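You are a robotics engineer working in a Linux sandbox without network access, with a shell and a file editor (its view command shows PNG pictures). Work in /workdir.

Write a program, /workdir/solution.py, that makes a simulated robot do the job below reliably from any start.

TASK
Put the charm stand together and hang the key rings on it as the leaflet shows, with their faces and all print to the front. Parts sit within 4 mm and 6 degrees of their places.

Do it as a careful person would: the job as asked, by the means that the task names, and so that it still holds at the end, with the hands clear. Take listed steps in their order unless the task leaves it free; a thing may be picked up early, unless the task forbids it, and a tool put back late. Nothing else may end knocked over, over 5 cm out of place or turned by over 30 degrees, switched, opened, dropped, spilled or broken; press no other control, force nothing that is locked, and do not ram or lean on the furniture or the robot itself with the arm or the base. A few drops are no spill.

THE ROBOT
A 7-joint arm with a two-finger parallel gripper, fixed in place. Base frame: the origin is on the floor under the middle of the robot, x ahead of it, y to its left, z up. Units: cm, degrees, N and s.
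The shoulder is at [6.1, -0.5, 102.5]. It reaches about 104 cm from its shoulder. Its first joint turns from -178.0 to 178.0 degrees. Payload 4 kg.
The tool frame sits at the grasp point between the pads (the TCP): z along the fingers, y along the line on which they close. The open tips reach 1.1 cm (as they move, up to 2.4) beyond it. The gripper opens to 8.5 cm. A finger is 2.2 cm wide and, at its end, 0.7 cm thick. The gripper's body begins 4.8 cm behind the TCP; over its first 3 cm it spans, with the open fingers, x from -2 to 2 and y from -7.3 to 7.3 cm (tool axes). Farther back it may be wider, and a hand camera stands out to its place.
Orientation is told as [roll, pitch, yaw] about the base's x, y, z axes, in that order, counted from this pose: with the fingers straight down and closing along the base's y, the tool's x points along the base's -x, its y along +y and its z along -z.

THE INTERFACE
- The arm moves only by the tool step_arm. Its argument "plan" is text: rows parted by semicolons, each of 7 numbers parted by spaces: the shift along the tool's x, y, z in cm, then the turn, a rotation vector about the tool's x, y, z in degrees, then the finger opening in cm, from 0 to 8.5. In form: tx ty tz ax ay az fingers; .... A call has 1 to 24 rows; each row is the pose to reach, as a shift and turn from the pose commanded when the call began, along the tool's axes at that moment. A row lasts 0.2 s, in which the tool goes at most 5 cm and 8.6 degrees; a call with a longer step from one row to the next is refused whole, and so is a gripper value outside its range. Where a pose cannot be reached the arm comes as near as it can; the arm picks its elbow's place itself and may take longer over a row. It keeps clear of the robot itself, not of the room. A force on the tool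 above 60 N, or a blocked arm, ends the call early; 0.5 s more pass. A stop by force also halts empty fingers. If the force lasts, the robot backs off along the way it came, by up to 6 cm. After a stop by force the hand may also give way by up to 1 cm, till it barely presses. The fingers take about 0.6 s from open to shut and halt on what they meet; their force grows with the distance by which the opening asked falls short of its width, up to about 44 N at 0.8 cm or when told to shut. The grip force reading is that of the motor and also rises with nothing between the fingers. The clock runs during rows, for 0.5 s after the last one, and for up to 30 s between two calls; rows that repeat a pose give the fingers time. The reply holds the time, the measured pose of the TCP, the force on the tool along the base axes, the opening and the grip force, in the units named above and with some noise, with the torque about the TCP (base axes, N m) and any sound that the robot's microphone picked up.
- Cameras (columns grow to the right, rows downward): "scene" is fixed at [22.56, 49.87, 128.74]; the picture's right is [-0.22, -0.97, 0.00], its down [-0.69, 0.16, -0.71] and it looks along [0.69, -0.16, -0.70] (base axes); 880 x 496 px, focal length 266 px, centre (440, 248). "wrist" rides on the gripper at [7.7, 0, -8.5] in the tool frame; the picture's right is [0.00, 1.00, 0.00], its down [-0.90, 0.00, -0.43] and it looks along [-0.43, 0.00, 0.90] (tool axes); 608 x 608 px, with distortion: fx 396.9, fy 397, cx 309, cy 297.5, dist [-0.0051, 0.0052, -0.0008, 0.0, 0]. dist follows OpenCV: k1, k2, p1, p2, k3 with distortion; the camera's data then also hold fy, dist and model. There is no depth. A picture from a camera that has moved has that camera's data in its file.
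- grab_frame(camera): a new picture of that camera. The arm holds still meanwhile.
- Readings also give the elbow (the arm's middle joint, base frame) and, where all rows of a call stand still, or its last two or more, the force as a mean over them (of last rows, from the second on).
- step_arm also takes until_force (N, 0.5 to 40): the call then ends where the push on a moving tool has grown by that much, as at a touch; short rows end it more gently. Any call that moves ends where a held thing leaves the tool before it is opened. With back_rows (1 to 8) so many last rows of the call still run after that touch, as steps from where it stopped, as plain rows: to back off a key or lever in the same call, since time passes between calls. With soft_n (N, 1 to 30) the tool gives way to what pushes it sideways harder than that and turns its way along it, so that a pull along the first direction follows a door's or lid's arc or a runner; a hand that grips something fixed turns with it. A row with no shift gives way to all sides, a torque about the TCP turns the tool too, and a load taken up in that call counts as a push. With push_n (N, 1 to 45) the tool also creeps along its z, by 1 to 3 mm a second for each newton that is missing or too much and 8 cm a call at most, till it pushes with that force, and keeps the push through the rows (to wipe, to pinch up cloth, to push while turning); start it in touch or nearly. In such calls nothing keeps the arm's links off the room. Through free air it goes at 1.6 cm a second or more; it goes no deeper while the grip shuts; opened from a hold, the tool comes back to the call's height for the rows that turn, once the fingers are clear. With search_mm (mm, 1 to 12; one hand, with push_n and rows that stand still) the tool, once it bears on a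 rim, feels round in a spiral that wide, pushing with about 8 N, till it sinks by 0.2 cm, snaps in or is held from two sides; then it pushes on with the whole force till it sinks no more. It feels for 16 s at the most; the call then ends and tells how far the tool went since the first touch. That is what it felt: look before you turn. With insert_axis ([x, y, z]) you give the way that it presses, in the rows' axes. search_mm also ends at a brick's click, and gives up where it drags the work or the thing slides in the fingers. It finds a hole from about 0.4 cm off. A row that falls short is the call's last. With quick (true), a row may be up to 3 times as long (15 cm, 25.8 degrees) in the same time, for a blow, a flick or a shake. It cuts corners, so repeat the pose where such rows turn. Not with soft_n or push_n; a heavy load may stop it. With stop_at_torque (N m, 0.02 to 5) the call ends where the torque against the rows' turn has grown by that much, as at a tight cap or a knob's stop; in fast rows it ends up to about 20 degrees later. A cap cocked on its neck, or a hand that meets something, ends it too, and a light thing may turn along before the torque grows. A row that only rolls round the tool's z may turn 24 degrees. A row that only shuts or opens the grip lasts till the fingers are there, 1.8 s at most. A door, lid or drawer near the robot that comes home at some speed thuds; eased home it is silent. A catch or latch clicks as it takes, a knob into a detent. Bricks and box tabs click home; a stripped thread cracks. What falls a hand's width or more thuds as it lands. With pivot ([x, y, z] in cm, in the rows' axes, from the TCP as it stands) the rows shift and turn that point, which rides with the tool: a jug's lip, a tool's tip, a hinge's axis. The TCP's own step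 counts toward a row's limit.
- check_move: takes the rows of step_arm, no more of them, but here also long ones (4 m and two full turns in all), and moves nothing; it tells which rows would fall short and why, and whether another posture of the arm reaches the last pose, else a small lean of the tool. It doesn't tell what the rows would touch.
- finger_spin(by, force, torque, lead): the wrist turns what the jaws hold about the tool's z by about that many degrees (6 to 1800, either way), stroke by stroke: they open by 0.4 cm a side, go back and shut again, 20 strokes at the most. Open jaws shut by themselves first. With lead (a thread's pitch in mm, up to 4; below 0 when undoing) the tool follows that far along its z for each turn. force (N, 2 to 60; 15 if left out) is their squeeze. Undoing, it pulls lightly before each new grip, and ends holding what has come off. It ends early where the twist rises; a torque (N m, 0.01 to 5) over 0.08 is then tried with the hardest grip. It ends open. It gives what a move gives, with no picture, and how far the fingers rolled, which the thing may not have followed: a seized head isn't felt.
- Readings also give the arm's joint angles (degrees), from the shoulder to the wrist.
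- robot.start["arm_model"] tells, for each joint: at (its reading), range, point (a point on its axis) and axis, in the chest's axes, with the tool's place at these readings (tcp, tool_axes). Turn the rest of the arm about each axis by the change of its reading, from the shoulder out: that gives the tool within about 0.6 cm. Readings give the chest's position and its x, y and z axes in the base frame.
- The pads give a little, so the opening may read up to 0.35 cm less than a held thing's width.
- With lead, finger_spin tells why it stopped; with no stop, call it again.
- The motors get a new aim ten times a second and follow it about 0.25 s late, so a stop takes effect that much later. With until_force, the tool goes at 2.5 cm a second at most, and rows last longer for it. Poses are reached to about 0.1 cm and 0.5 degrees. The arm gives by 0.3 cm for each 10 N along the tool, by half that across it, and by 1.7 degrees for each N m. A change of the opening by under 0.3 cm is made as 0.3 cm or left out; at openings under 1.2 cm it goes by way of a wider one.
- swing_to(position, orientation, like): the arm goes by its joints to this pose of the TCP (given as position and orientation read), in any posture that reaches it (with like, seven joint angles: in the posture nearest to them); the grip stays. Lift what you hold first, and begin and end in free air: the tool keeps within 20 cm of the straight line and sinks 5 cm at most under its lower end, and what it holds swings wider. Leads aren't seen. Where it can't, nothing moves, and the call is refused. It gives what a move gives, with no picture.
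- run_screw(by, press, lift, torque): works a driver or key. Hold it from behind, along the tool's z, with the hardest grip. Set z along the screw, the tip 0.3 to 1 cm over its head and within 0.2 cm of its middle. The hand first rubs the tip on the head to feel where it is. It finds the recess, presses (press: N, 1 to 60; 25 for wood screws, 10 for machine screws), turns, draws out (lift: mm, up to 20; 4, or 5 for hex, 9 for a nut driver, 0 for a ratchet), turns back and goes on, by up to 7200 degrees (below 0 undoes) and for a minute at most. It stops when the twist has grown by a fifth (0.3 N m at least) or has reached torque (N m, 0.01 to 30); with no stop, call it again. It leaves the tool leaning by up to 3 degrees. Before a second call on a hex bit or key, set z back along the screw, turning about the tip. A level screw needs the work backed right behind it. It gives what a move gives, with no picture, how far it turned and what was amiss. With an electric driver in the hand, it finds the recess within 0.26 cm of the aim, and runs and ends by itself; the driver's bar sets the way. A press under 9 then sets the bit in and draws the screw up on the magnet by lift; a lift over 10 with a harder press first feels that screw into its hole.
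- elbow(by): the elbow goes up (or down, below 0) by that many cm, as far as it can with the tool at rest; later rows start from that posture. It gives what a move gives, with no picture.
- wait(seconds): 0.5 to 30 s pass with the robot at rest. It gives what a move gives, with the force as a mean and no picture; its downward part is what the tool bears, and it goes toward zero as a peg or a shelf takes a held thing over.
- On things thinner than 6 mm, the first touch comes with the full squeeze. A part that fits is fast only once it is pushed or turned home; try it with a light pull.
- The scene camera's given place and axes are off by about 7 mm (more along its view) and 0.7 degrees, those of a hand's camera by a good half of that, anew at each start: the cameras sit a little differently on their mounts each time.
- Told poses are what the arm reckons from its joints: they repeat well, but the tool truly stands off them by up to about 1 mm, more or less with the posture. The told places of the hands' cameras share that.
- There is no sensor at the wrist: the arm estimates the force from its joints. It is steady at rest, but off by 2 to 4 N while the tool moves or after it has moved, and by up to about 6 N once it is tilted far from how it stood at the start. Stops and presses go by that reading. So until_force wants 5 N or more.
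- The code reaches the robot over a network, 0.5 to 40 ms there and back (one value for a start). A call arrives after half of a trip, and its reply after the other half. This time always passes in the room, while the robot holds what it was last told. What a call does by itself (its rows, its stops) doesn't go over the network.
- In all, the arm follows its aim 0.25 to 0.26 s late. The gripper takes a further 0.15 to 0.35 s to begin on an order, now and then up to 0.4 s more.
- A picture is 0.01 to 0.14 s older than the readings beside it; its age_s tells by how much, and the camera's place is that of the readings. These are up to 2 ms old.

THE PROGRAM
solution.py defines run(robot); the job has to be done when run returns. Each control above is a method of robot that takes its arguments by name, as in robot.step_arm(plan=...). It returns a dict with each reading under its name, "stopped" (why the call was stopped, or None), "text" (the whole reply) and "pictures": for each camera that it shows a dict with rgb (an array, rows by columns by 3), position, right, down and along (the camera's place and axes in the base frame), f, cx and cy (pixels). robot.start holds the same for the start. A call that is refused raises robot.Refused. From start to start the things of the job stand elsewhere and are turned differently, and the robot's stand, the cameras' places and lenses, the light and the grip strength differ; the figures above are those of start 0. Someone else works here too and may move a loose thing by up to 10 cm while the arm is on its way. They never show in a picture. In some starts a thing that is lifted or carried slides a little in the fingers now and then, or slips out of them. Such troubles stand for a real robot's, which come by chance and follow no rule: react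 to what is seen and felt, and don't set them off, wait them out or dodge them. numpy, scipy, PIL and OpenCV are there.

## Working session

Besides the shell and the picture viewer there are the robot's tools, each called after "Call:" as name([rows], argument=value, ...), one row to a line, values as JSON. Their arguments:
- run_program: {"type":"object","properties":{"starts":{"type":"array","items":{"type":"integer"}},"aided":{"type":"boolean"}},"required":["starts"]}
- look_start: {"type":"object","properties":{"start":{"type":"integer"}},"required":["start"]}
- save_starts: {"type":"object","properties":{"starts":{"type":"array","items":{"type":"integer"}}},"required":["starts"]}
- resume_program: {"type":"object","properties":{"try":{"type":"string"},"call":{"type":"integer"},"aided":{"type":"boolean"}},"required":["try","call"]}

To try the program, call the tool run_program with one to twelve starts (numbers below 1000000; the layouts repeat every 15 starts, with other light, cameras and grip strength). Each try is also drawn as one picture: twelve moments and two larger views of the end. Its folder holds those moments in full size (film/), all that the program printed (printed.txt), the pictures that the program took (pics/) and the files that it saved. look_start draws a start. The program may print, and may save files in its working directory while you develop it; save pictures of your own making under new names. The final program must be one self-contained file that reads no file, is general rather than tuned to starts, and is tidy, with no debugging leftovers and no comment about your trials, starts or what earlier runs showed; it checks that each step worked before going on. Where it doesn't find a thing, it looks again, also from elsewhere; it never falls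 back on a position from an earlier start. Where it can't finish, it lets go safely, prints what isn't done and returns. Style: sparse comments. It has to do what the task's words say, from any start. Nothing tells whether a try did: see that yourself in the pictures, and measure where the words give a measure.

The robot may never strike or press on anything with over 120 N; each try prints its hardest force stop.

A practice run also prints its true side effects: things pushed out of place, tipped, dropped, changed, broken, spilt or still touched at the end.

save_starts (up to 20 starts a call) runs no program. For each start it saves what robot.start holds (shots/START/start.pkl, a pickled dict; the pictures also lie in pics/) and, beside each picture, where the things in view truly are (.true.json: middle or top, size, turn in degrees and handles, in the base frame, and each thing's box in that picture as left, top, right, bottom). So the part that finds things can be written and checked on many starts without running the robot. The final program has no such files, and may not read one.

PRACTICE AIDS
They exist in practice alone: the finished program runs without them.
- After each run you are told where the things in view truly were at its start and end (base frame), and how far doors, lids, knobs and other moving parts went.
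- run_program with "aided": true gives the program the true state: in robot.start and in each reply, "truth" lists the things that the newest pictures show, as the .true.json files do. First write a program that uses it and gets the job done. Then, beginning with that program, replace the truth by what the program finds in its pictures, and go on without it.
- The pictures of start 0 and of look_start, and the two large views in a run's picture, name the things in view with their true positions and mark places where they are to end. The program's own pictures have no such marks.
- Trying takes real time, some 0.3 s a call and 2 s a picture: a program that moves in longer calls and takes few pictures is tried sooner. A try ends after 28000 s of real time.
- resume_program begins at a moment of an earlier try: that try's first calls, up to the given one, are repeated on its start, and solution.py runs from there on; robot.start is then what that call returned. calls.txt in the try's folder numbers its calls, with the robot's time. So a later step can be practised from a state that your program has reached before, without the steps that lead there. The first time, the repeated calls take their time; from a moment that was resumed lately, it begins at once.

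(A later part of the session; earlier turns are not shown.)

View /workdir/pics/a.png

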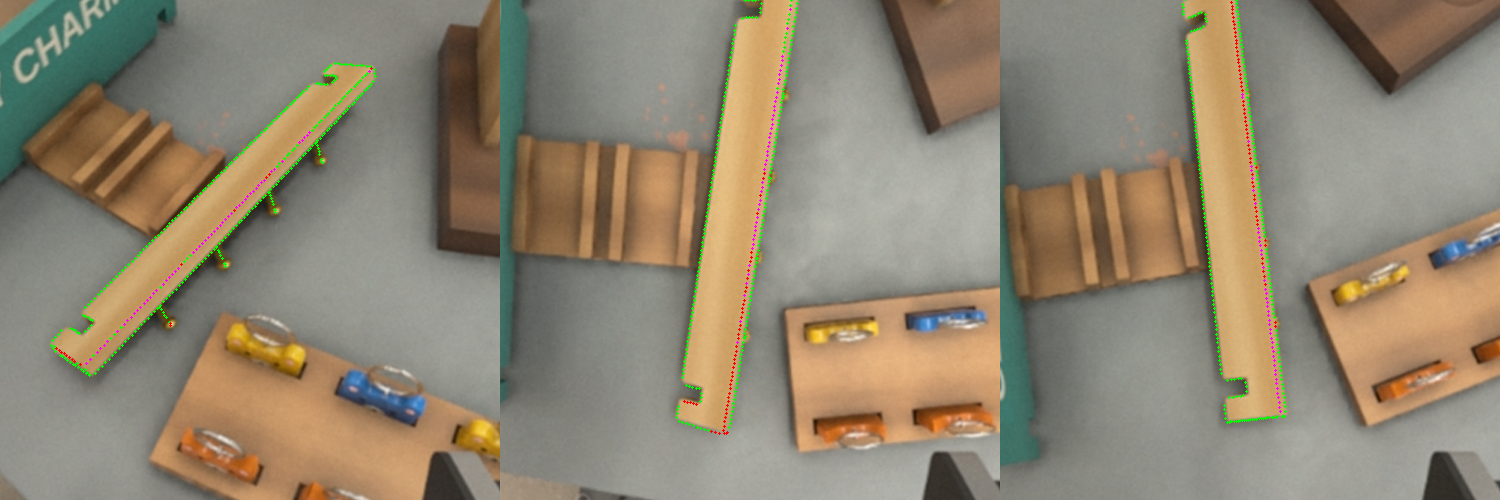

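```bash
cd /workdir; wc -l dev/src/*; ls runs | tail -5
```

```text
   189 dev/src/a_geom.py
   206 dev/src/b_shapes.py
   171 dev/src/c2_find.py
   186 dev/src/c3_fallen.py
   183 dev/src/c_view.py
   186 dev/src/d_arm.py
   215 dev/src/e2_ways.py
   104 dev/src/e3_drag.py
   146 dev/src/e_world.py
   642 dev/src/f_job.py
  2228 total
032_start144
032_start146
032_start149
032_start150
032_start151
```

```bash
cd /workdir; cat dev/src/a_geom.py dev/src/b_shapes.py dev/src/c_view.py
```

```text
"""Builds the charm stand of the leaflet and hangs the key rings on it. Units: cm, degrees, N."""
import contextlib
import copy
import itertools

import cv2
import numpy as np
from scipy import fft, ndimage, sparse
from scipy.sparse.csgraph import dijkstra
from scipy.spatial import ConvexHull
from scipy.spatial.transform import Rotation

X, Y, Z = np.eye(3)
TABLE = 74.0


class Trouble(Exception):
    """A step that can't be done."""


# ---------------------------------------------------------------- frames

def turn(vector):
    return cv2.Rodrigues(np.radians(np.asarray(vector, float)))[0]


def turn_of(R):
    return Rotation.from_matrix(R[:3, :3]).as_rotvec(degrees=True)


def frame(p=(0, 0, 0), R=None):
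    T = np.eye(4)
    T[:3, 3] = p
    if R is not None:
        T[:3, :3] = R
    return T


def shift(x=0.0, y=0.0, z=0.0):
    return frame((x, y, z))


def flat(x, y, yaw, z=TABLE):
    return frame((x, y, z), turn(Z * yaw))


def nudge(d):
    return frame(d[:3], turn(d[3:6]))


def inv(T):
    return frame(-T[:3, :3].T @ T[:3, 3], T[:3, :3].T)


def carry(T, P):
    return np.asarray(P, float) @ T[:3, :3].T + T[:3, 3]


def gap(A, B):
    """Shift and turn from A to B, in A's axes."""
    D = inv(A) @ B
    return np.r_[D[:3, 3], turn_of(D)]


def yaw_of(T):
    return np.degrees(np.arctan2(T[1, 0], T[0, 0]))


def wrap(a):
    return (a + 180.0) % 360.0 - 180.0


def norm(v):
    return np.linalg.norm(v, axis=-1)


def heading(a):
    return np.array([np.cos(np.radians(a)), np.sin(np.radians(a)), 0.0])


# ---------------------------------------------------------------- shapes

class Shape:
    """Edge samples for fitting to pictures, and boxes for hiding and for clearance.

    A sample has a point P, a tangent T, a darker side D if that is known, and a radius R if it is a wire's side."""

    def __init__(self, pitch=0.3, on_hand=False):
        self.pitch, self.on_hand = pitch, on_hand
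        self.P, self.T, self.D = (np.zeros((0, 3)) for _ in range(3))
        self.edge, self.R = np.zeros(0, int), np.zeros(0)
        self.boxes = np.zeros((0, 2, 3))

    def samples(self, P, T, dark=0.0, radius=0.0):
        self.edge = np.r_[self.edge, np.full(len(P), self.edge[-1] + 1 if len(self.edge) else 0)]
        self.P = np.r_[self.P, P]
        self.T = np.r_[self.T, T + 0 * P]
        self.D = np.r_[self.D, dark + 0 * P]
        self.R = np.r_[self.R, radius + 0 * P[:, 0]]
        return self

    def wire(self, radius):
        """Makes the last edge the middle of a round wire."""
        last = self.edge == self.edge[-1]
        self.R[last] = radius
        return self.samples(self.P[last], self.T[last], radius=-radius)

    def curve(self, points):
        points = np.array(points, float)
        gone = np.r_[0, np.cumsum(norm(np.diff(points, axis=0)))]
        P = np.stack([np.interp(np.arange(0, gone[-1], self.pitch), gone, c) for c in points.T], 1)
        T = np.gradient(P, axis=0)
        return self.samples(P, T / norm(T)[:, None])

    def line(self, a, b, dark=0.0):
        a, b = np.array(a, float), np.array(b, float)
        n = max(3, int(norm(b - a) / self.pitch))
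        t = (np.arange(n) + 1.0) / (n + 1)
        return self.samples(a + t[:, None] * (b - a), (b - a) / norm(b - a), dark)

    def rect(self, x, y, z, dark=False):
        c = np.array([(x[0], y[0], z), (x[1], y[0], z), (x[1], y[1], z), (x[0], y[1], z)], float)
        for a, b in zip(c, np.roll(c, -1, 0)):
            self.line(a, b, np.cross(Z, b - a) / norm(b - a) * dark)
        return self

    def circle(self, centre, r, u=X, v=Y, dark=False):
        a = np.linspace(0, 2 * np.pi, max(12, int(2 * np.pi * r / self.pitch)), endpoint=False)[:, None]
        out = np.cos(a) * u + np.sin(a) * v
        return self.samples(centre + r * out, np.cos(a) * v - np.sin(a) * u, -out * dark)

    def prism(self, outline, u, v, w, half):
        c = np.array([a * u + b * v for a, b in outline])
        for a, b in zip(c, np.roll(c, -1, 0)):
            self.line(a - w * half, a + w * half)
            if norm(b - a) > 0.28:
                self.line(a - w * half, b - w * half).line(a + w * half, b + w * half)
        return self

    def box(self, x, y, z):
        lo_hi = np.sort(np.array([x, y, z], float), axis=1).T
        self.boxes = np.r_[self.boxes, [[lo_hi.mean(0), (lo_hi[1] - lo_hi[0]) / 2]]]
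        return self

    @property
    def corners(self):
        return self.boxes[:, None, 0] + self.boxes[:, None, 1] * list(itertools.product((-1, 1), repeat=3))

    @property
    def outline(self):
        """Points all round it."""
        return np.r_[self.corners.reshape(-1, 3), self.P[::6]]

    @property
    def flanks(self):
        """The lower edges of its first box."""
        (x, y, z), s = self.corners[0, ::7].T, Shape()
        s.boxes = self.boxes
        return s.rect(x, y, z[0])

    @property
    def middle(self):
        return (self.outline.min(0) + self.outline.max(0)) / 2

    @property
    def radius(self):
        return norm(self.outline - self.middle).max()

    def slab(self, x, y, top):
        self.rect((-x, x), (-y, y), top).box((-x, x), (-y, y), (0, top))
        return self


def blocked(eye, P, T, boxes, grow=-0.02):
    """Which points the boxes (in frame T) hide from the eye."""
    Ti = inv(T)
    o = carry(Ti, eye)
    d = carry(Ti, P) - o
    d = np.where(np.abs(d) < 1e-9, 1e-9, d)[:, None]
    a = (boxes[:, 0] - boxes[:, 1] - grow - o) / d
    b = (boxes[:, 0] + boxes[:, 1] + grow - o) / d
    near, far = np.minimum(a, b).max(2), np.maximum(a, b).min(2)
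    return ((near < far) & (near < 1) & (far > 0)).any(1)


def box_distance(P, T, boxes):
    q = np.abs(carry(inv(T), P)[..., None, :] - boxes[:, 0]) - boxes[:, 1]
    return (norm(np.maximum(q, 0)) + np.minimum(q.max(-1), 0)).min(-1)


# ---------------------------------------------------------------- the kit
# Each part has x to the right, y to the back and z up from its foot.

BASE_TOP, SLOT_X, SLOT_Y, RECESS, TAG_SLOT_Y = 2.4, 11.2, 3.0, (6.2, -5.5), -6.6
TAB, STEP_TOP, PANEL_TOP, NOTCH = 1.9, 13.1, 21.9, 1.43
NOTCHES = ((-3.0, STEP_TOP), (1.0, PANEL_TOP), (3.6, PANEL_TOP))
RAIL_TOP, HEADER_TOP, PEGS, PEG_Z = 3.2, 7.8, (-7.5, -2.5, 2.5, 7.5), 2.2
HALF = 0.45
RING_Z, RING_R, HANG = 4.55, 1.22, 0.87
TAG_DEPTH, RECESS_DEPTH, LAP = 1.0, 0.5, 2 * NOTCH
TAG_TOP, DISH_TOP, DISH_R, HOLDER_TOP, PANEL_BLOCK_TOP = 4.2, 2.2, 2.6, 1.5, 2.4
LEAFLET_REST = frame(Z * (TABLE + 0.55), turn(X * -30))
RACK_SLOTS = [(x, y) for y in (-3.0, 3.0) for x in (-9.3, -3.1, 3.1, 9.3)]


def notch(middle, rim, floor):
    side = [(0.65, rim), (0.48, rim + 0.17 * np.sign(floor - rim)), (0.48, floor)]
    return [(middle - d, z) for d, z in side] + [(middle + d, z) for d, z in side[::-1]]


def base_shape():
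    s = Shape().slab(13.5, 8.5, BASE_TOP)
    for side in (-1, 1):
        s.rect(side * SLOT_X + np.array([-0.48, 0.48]), (SLOT_Y - 3.52, SLOT_Y + 3.52), BASE_TOP, dark=True)
        s.circle((side * RECESS[0], RECESS[1], BASE_TOP), 2.15, dark=True)
    return s.rect((-2.55, 2.55), (TAG_SLOT_Y - 0.18, TAG_SLOT_Y + 0.18), BASE_TOP, dark=True)


def panel_shape():
    low, mid, high = (notch(y, top, top - NOTCH) for y, top in NOTCHES)
    outline = [(-5.2, TAB), (-5.2, STEP_TOP), *low, (-0.8, STEP_TOP), (-0.8, PANEL_TOP), *mid, *high,
               (5.2, PANEL_TOP), (5.2, TAB)]
    s = Shape(0.25).prism(outline, Y, Z, X, HALF)
    for (y0, z0), (y1, z1) in zip(outline, outline[1:]):
        if y0 != y1:
            s.box((-HALF, HALF), (y0, y1), (TAB, min(z0, z1)))
    return s.box((-HALF, HALF), (-3.5, 3.5), (0, TAB + 1))


def board_shape(top):
    outline = [(-13, 0), *notch(-SLOT_X, 0, NOTCH), *notch(SLOT_X, 0, NOTCH), (13, 0)]
    s = Shape(0.25).prism(outline + [(13, top), (-13, top)], X, Z, Y, HALF)
    for (x0, z0), (x1, z1) in zip(outline, outline[1:]):
        if x0 != x1:
            s.box((x0, x1), (-HALF, HALF), (max(z0, z1), top))
    return s


def rail_shapes():
    """The rail, and apart from it the edges of its pegs."""
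    rail, pegs = board_shape(RAIL_TOP), Shape(0.25).box((-13, 13), (-HALF, HALF), (0, RAIL_TOP))
    for x in PEGS:
        for r, y0, y1 in ((0.225, -0.5, -2.6), (0.4, -2.65, -3.15)):
            pegs.line((x, y0, PEG_Z), (x, y1, PEG_Z)).wire(r)
            rail.box((x - 0.8 * r, x + 0.8 * r), (y0, y1), (PEG_Z - 0.8 * r, PEG_Z + 0.8 * r))
    return rail, pegs


def board_holder_shape():
    s = Shape().slab(3.5, 8.7, 0.52)
    for y, side in itertools.product((-6, 0, 6), (-1, 1)):
        rib = (-3.5, 3.5), (y + 0.5 * side, y + 1.3 * side)
        s.rect(*rib, 1.62).box(*rib, (0, 1.62))
    return s


def rack_shape():
    s = Shape().slab(12.5, 4.5, HOLDER_TOP)
    for x, y in RACK_SLOTS:
        s.rect((x - 2.1, x + 2.1), (y - 0.51, y + 0.51), HOLDER_TOP, dark=True)
    return s


def tag_shape():
    s = Shape(0.2).prism([(-2.5, 0), (2.5, 0), (2.5, TAG_TOP), (-2.5, TAG_TOP)], X, Z, Y, 0.15)
    return s.box((-2.5, 2.5), (-0.15, 0.15), (0, TAG_TOP))


def dish_shape():
    s = Shape(0.25).circle(Z * DISH_TOP, DISH_R).circle(Z * DISH_TOP, 2.27)
    for x, y in ((2.6, 1.0), (2.3, 1.8), (1.8, 2.3), (1.0, 2.6)):
        s.box((-x, x), (-y, y), (0, DISH_TOP - 0.05))
    return s


def charm_shape(ear):
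    s = Shape(0.15).circle(Z * RING_Z, RING_R, X, Z).wire(0.09)
    half = [(0, 0), (0.8, 0.03), (1.3, 0.16), (1.68, 0.42), (1.87, 0.8), (1.92, 1.4), *ear, (0.8, 2.78), (0.2, 2.83)]
    for side in (-1, 1):
        for y in (-0.38, 0.38):
            s.curve([(side * x, y, z) for x, z in half])
        s.line((side * ear[1][0], -0.38, ear[1][1]), (side * ear[1][0], 0.38, ear[1][1]))
        s.circle((side * 1.45, -0.39, 2.68), 0.21, X, Z).circle((side * 0.82, -0.39, 1.8), 0.16, X, Z, dark=True)
    s.circle((0, -0.39, 1.0), 0.52, 1.18 * X, Z)
    for x, z in ((1.0, (0.05, 2.78)), (1.5, (0.3, 2.78)), (1.85, (0.8, 2.7))):
        s.box((-x, x), (-0.39, 0.39), z)
    return s


def leaflet_shape():
    s = Shape(0.6).line((-21, 0, 0), (21, 0, 0))
    for x in (-21, 21):
        s.line((x, 0, 0), (x, 0, 20))
    for z in (0.9, 13.9):
        s.line((-20.1, 0, z), (20.1, 0, z))
    return s.box((-21, 21), (0.05, 12), (0, 29.7))


def group(members):
    """One shape made of several (shape, frame), all squarely set to it."""
    s = Shape()
    for shape, T in members:
        for e in np.unique(shape.edge):
            i = shape.edge == e
            s.samples(carry(T, shape.P[i]), shape.T[i] @ T[:3, :3].T, shape.D[i] @ T[:3, :3].T, shape.R[i])
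        s.boxes = np.r_[s.boxes, np.stack([carry(T, shape.boxes[:, 0]), shape.boxes[:, 1] @ np.abs(T[:3, :3].T)], 1)]
    return s


BASE, PANEL, HEADER, RACK = base_shape(), panel_shape(), board_shape(HEADER_TOP), rack_shape()
(RAIL, RAIL_PEGS), TAG, DISH, LEAFLET = rail_shapes(), tag_shape(), dish_shape(), leaflet_shape()
CAT = charm_shape([(1.9, 2.1), (1.83, 2.9), (1.68, 3.42)])
BEAR = charm_shape([(1.87, 2.2), (2.0, 2.65), (1.9, 2.98), (1.6, 3.18), (1.25, 3.16), (1.0, 2.98)])
PANEL_BLOCK, TAG_BLOCK = Shape().slab(6.5, 5.0, PANEL_BLOCK_TOP), Shape(0.2).slab(3.5, 1.8, HOLDER_TOP)
BOARD_BLOCK = board_holder_shape()
POT = Shape(0.25).circle(Z * 3.1, 1.7).box((-1.7, 1.7), (-1.0, 1.0), (0, 3.05)).box((-1.0, 1.0), (-1.7, 1.7), (0, 3.05))
PANEL_SEATS = [shift(-3.8, 0, 0.5), shift(3.8, 0, 0.5)]
BOARD_SEATS = [shift(0, y, 0.5) for y in (-6.0, 0.0, 6.0)]
TAG_SEAT = shift(z=0.4)

# Where the leaflet puts the parts, in the base's frame.
PANEL_PLACES = [shift(side * SLOT_X, SLOT_Y, BASE_TOP - TAB) for side in (-1, 1)]
BOARD_PLACES = [shift(0, SLOT_Y + y, BASE_TOP - TAB + top - LAP) for y, top in NOTCHES]
DISH_PLACES = {'pink': shift(-RECESS[0], RECESS[1], BASE_TOP - RECESS_DEPTH),
               'green': shift(RECESS[0], RECESS[1], BASE_TOP - RECESS_DEPTH)}
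TAG_PLACE = shift(0, TAG_SLOT_Y, BASE_TOP - TAG_DEPTH)
CHARM_PLACES = [(colour, rail @ shift(x, -1.7, PEG_Z - HANG - RING_Z))
                for rail, row in zip(BOARD_PLACES, (('orange', 'green') * 2, ('blue', 'yellow') * 2))
                for x, colour in zip(PEGS, row)]


# ---------------------------------------------------------------- the hand

PIXEL_ORIGIN = -0.5


def tip_reach(width):
    """How far the finger tips stand beyond the TCP."""
    return np.sqrt(5.75 ** 2 - (width / 2 - 0.57) ** 2) - 3.3


def finger_balls(width):
    h, e = width / 2, tip_reach(width)
    a = 0.8 * (1 - width / 8.5)
    inner, outer = (h + 0.75, e - 4.45), (h + 2.45, e - 5.1)
    knuckle = (3.06 + 3.15 * np.cos(a) + 0.38 * np.sin(a), -8.35 + 3.15 * np.sin(a) - 0.38 * np.cos(a))
    rods = [((h + 0.36, e - 0.36), (h + 0.7, e - 3.4), 0.36, 0.7, 1.1, 6), (inner, outer, 0.7, 0.6, 1.5, 3),
            ((1.32, -7.75), inner, 0.65, 0.65, 2.0, 6), (outer, knuckle, 0.6, 0.75, 2.0, 6),
            (knuckle, (3.06, -8.35), 0.75, 0.9, 1.5, 3)]
    balls = []
    for p, q, r0, r1, half, count in rods:
        for t in np.linspace(0, 1, count):
            (y, z), r = np.add(p, t * np.subtract(q, p)), r0 + t * (r1 - r0)
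            balls += [(x, side * y, z, r) for x in (r - half, 0, half - r) for side in (-1, 1)]
    return np.array(balls)


def body_balls():
    balls = [(0, y, -6.6, 1.9) for y in (-1.5, 0, 1.5)]
    balls += [(x, y, -5.3, 0.55) for x in (-1.2, 1.2) for y in np.linspace(-1.6, 1.6, 5)]
    balls += [(0, 0, -z, 3.9) for z in np.arange(10.5, 32, 2.5)]
    balls += [(2.6 * np.cos(a), 2.6 * np.sin(a), -9.2, 1.3) for a in np.arange(0, 6.2, np.pi / 4)]
    balls += [(8.2, 0, -9.6, 2.0), (6.0, 0, -11.0, 1.0)]
    balls += [(-4.9, y, z, 1.4) for y in (-0.7, 0.7) for z in (-9.1, -10.8)]
    balls += [(5.7, y, -15.2, 1.8) for y in (-3.4, -1.1, 1.1, 3.4)]
    return np.array(balls)


BODY_BALLS, PAD_BALLS = body_balls(), 36


def hand_balls(width):
    """The hand as spheres (x, y, z, radius) in the tool's frame."""
    return np.r_[finger_balls(width), BODY_BALLS]


def hand_depth(view):
    """For each pixel, how far off the hand is there."""
    depth = np.full(view.rgb.shape[:2], 1e4, np.float32)
    balls = hand_balls(view.width)
    balls = balls[(balls[:, 2] > -10) & (balls[:, 0] < 5)]
    Q = carry(inv(view.cam) @ view.tool, balls[:, :3])
    for q, uv, r in sorted(zip(Q, view.pixels(Q), balls[:, 3]), key=lambda ball: ball[2] - ball[0][2]):
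        if q[2] > 2:
            cv2.circle(depth, (int(uv[0]), int(uv[1])), int((r + 0.2) * view.f[0] / q[2]), q[2] - r - 0.5, -1)
    return depth


def pad_shape(width):
    s = Shape(0.15, on_hand=True)
    e = tip_reach(width)
    for y in (-width / 2, width / 2):
        s.line((0.9, y, e - 0.02), (-0.7, y, e - 0.02), -Z).line((-1.05, y, e - 0.4), (-1.05, y, e - 3.5), X)
    return s


# ---------------------------------------------------------------- pictures

DOWNWARD = np.diag([-1.0, 1.0, -1.0])


def tool_frame(reading):
    R = Rotation.from_euler('xyz', reading['orientation'], degrees=True).as_matrix()
    return frame(reading['position'], R @ DOWNWARD)


class View:
    """A picture with its camera. `mount` is the camera's true frame within its told one."""

    def __init__(self, pic, tool, width, mount=None):
        u, _, vt = np.linalg.svd(np.array([pic['right'], pic['down'], pic['along']], float).T)
        self.told = frame(pic['position'], u @ vt)
        self.tool, self.width = tool, width
        self.f = np.array([pic['f'], pic.get('fy', pic['f'])])
        self.centre = np.array([pic['cx'], pic['cy']])
        self.dist = np.asarray(pic.get('dist', np.zeros(5)), float)
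        self.rgb = np.ascontiguousarray(pic['rgb'][..., :3])
        self.smooth = cv2.GaussianBlur(self.rgb.astype(np.float32), (0, 0), 0.6)
        self.size = np.array(self.rgb.shape[1::-1])
        self.cast = np.ones(3, np.float32)
        self.remount(np.eye(4) if mount is None else mount)

    def remount(self, mount):
        self.mount = mount
        self.hand = hand_depth(self)

    def unmasked(self):
        """The picture for looking at what is between the pads, which they don't hide."""
        view = copy.copy(self)
        view.hand = np.full_like(self.hand, 1e4)
        return view

    @property
    def cam(self):
        return self.told @ self.mount

    @property
    def eye(self):
        return self.cam[:3, 3]

    def pixels(self, Q):
        """Pixels of points given in the camera's frame."""
        z = np.maximum(Q[..., 2], 1e-3)
        x, y = np.clip(Q[..., 0] / z, -3, 3), np.clip(Q[..., 1] / z, -3, 3)
        k1, k2, p1, p2, k3 = self.dist[:5]
        r = np.minimum(x * x + y * y, 2.0)
        g = 1 + r * (k1 + r * (k2 + r * k3))
        uv = np.stack([x * g + 2 * p1 * x * y + p2 * (r + 2 * x * x),
                       y * g + p1 * (r + 2 * y * y) + 2 * p2 * x * y], -1)
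        return uv * self.f + self.centre + PIXEL_ORIGIN

    def project(self, P):
        return self.pixels(carry(inv(self.cam), P))

    def rays(self, uv):
        uv = np.asarray(uv, float)
        Q = np.concatenate([(uv - self.centre) / self.f, np.ones(uv.shape[:-1] + (1,))], -1)
        for _ in range(2):
            Q[..., :2] += (uv - self.pixels(Q)) / self.f
        return Q @ self.cam[:3, :3].T

    def on_level(self, uv, z):
        d = self.rays(uv)
        return self.eye + d * (z - self.eye[2]) / np.minimum(d[..., 2:], -1e-3)

    def open_at(self, uv, depth=1e3):
        """Which pixels lie in the picture and, at that depth, are not behind the hand."""
        inside = ((uv > 3) & (uv < self.size - 4)).all(-1)
        ij = np.clip(np.rint(uv), 0, self.size - 1).astype(int)
        return inside & (self.hand[ij[..., 1], ij[..., 0]] > depth)

    def sample(self, uv, image=None):
        image = self.smooth if image is None else image
        grid = uv.reshape(uv.shape[0], -1, 2).astype(np.float32)
        out = cv2.remap(image, grid[..., 0], grid[..., 1], cv2.INTER_LINEAR, borderMode=cv2.BORDER_REPLICATE)
        return out.reshape(uv.shape[:-1] + image.shape[2:])


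def in_sight(view, shape, T, others):
    """The visible edge samples: their indices, pixels, directions, spacings in pixels and depths."""
    P = carry(T, shape.P)
    uv = view.project(P)
    along = view.project(P + 0.05 * shape.T @ T[:3, :3].T) - uv
    step = norm(along) / 0.05 * shape.pitch
    depth = (P - view.eye) @ view.cam[:3, 2]
    ok = (view.open_at(uv, depth) | shape.on_hand) & (step > 0.4) & (depth > 1)
    for U, boxes in [(T, shape.boxes), *others]:
        if len(boxes) and ok.any():
            ok[ok] = ~blocked(view.eye, P[ok], U, boxes)
    t = along[ok] / norm(along[ok])[:, None]
    return np.flatnonzero(ok), uv[ok], t, step[ok], depth[ok]


def sweep(view, shape, T, moves, others=()):
    """How well the shape lies on the picture's edges after each of the moves, from 0 to 1."""
    i, _, t, step, depth = in_sight(view, shape, T, others)
    if not len(i):
        return np.zeros(len(moves))
    n = t[:, ::-1] * (-1, 1)
    uv = view.project(np.einsum('mab,nb->mna', moves[:, :3, :3], carry(T, shape.P[i])) + moves[:, None, :3, 3])
    uv += n * (shape.R[i] * view.f[0] / depth)[:, None]
    a, b = (np.log(view.sample(uv + 2 * side * n) + 20) for side in (-1, 1))
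    contrast = np.abs(a - b).max(2) * view.open_at(uv, depth)
    weight = np.minimum(step / 2.5, 1) / np.maximum(np.bincount(shape.edge[i])[shape.edge[i]], 3) ** 0.75
    return (contrast / (contrast + 0.12)) @ weight / weight.sum()


def find_edges(view, shape, T, reach, others=()):
    """Looks across each visible edge sample for the picture's edge.

    Gives the samples' indices, the pixels found, the normals, and how plainly each was and could be seen."""
    i, uv, t, step, depth = in_sight(view, shape, T, others)
    if not len(i):
        return i, np.zeros((0, 2)), np.zeros((0, 2)), np.zeros(0), np.zeros(0)
    n = t[:, ::-1] * (-1, 1)
    dark = np.sign(((view.project(carry(T, shape.P[i] + 0.05 * shape.D[i])) - uv) * n).sum(1))
    flank = n * (shape.R[i] * view.f[0] / depth)[:, None]
    uv = uv + flank
    s = np.arange(-reach - 2, reach + 2.01, 0.5)
    grid = uv[:, None, None] + s[:, None, None] * n[:, None, None] + np.array([-1.0, 0, 1])[:, None] * t[:, None, None]
    colour = view.sample(grid).mean(2)
    slope = (colour[:, 2:] - colour[:, :-2]) / (40 + colour[:, 1:-1].mean(2, keepdims=True)) * 100
    light = slope.mean(2)
    strength = np.sqrt(light ** 2 + 4 * ((slope - light[..., None]) ** 2).mean(2))
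    strength[light * dark[:, None] > 0] = 0
    s = s[2:-2]
    a, b, c = strength[:, :-2], strength[:, 1:-1], strength[:, 2:]
    score = np.where((b >= a) & (b > c) & (b > 2.0), np.sqrt(b) / (1 + (s / (0.6 * reach)) ** 2), 0)
    k, row = score.argmax(1), np.arange(len(i))
    a, b, c = a[row, k], b[row, k], c[row, k]
    found = uv + n * (s[k] + 0.25 * (a - c) / np.minimum(a - 2 * b + c, -1e-6))[:, None]
    weight = (score[row, k] > 0) * (view.open_at(found, depth) | shape.on_hand) * np.minimum(b / 6, 1)

    # Parallel edges of the shape that nearly coincide in the picture can't be told apart.
    d = uv[:, None] - uv[None]
    across, lengthwise = np.abs((d * n[:, None]).sum(2)), np.abs((d * t[:, None]).sum(2))
    twin = (across < 2.5) & (lengthwise < step[:, None]) & (np.abs(t @ t.T) > 0.9)
    twin &= shape.edge[i][:, None] != shape.edge[i]
    worth = np.minimum(step / 2.5, 1) * np.where(twin.any(1), 0.15, 1.0)
    return i, found - flank, n, weight * worth, worth


class Fit:
    """Fits parameters x so that shapes lie on the edges of pictures.

    `scene(x)` lists (view, shape, the shape's frame, the camera's frame, others that hide it).
    `spread` is how far each parameter is expected to lie from zero."""

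    def __init__(self, scene, spread, reaches=(6, 4, 2.5, 2), start=None):
        spread = np.asarray(spread, float)
        self.x = np.zeros(len(spread)) if start is None else np.array(start, float)
        for reach in reaches:
            self.matches = [find_edges(v, s, v.cam @ inv(cam) @ T, reach, others)
                            for v, s, T, cam, others in scene(self.x)]
            weight = np.concatenate([m[3] for m in self.matches])
            r = self.misses(scene, self.x)
            J = np.stack([(self.misses(scene, self.x + 1e-3 * e) - r) * 1e3 for e in np.eye(len(spread))], 1)
            d = np.zeros(len(spread))
            for soft in np.geomspace(0.8, 0.22, 6) * reach:
                w = weight / (1 + ((r + J @ d) / soft) ** 2) ** 2
                H = J.T @ (J * w[:, None]) + np.diag(1 / spread ** 2)
                d = -np.linalg.solve(H, J.T @ (w * r) + (self.x / spread ** 2))
            self.x = self.x + d
        self.doubt = np.sqrt(np.diag(np.linalg.inv(H)))

        # The share of the visible edges that were found in place; a long edge counts little more than a short one.
        worth, slack = [], []
        for (v, s, T, cam, _), (i, *_, plain) in zip(scene(self.x), self.matches):
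            worth.append(plain / np.sqrt(np.maximum(np.bincount(s.edge[i], plain)[s.edge[i]], 3)))
            slack.append(np.clip(0.06 * v.f[0] / norm(carry(T, s.P[i]) - cam[:3, 3]), 1, 2.5))
        worth = np.concatenate(worth)
        worth, miss = worth * (weight > 0) / (worth.sum() + 0.1), np.abs(r + J @ d) / np.concatenate(slack)
        self.seen, self.share, self.snugness = len(miss), worth @ (miss < 1), worth @ (1 / (1 + 4 * miss ** 2))

    def misses(self, scene, x):
        return np.concatenate([((v.pixels(carry(inv(cam) @ T, s.P[i])) - found) * n).sum(1)
                               for (v, s, T, cam, _), (i, found, n, *_) in zip(scene(x), self.matches)])
```

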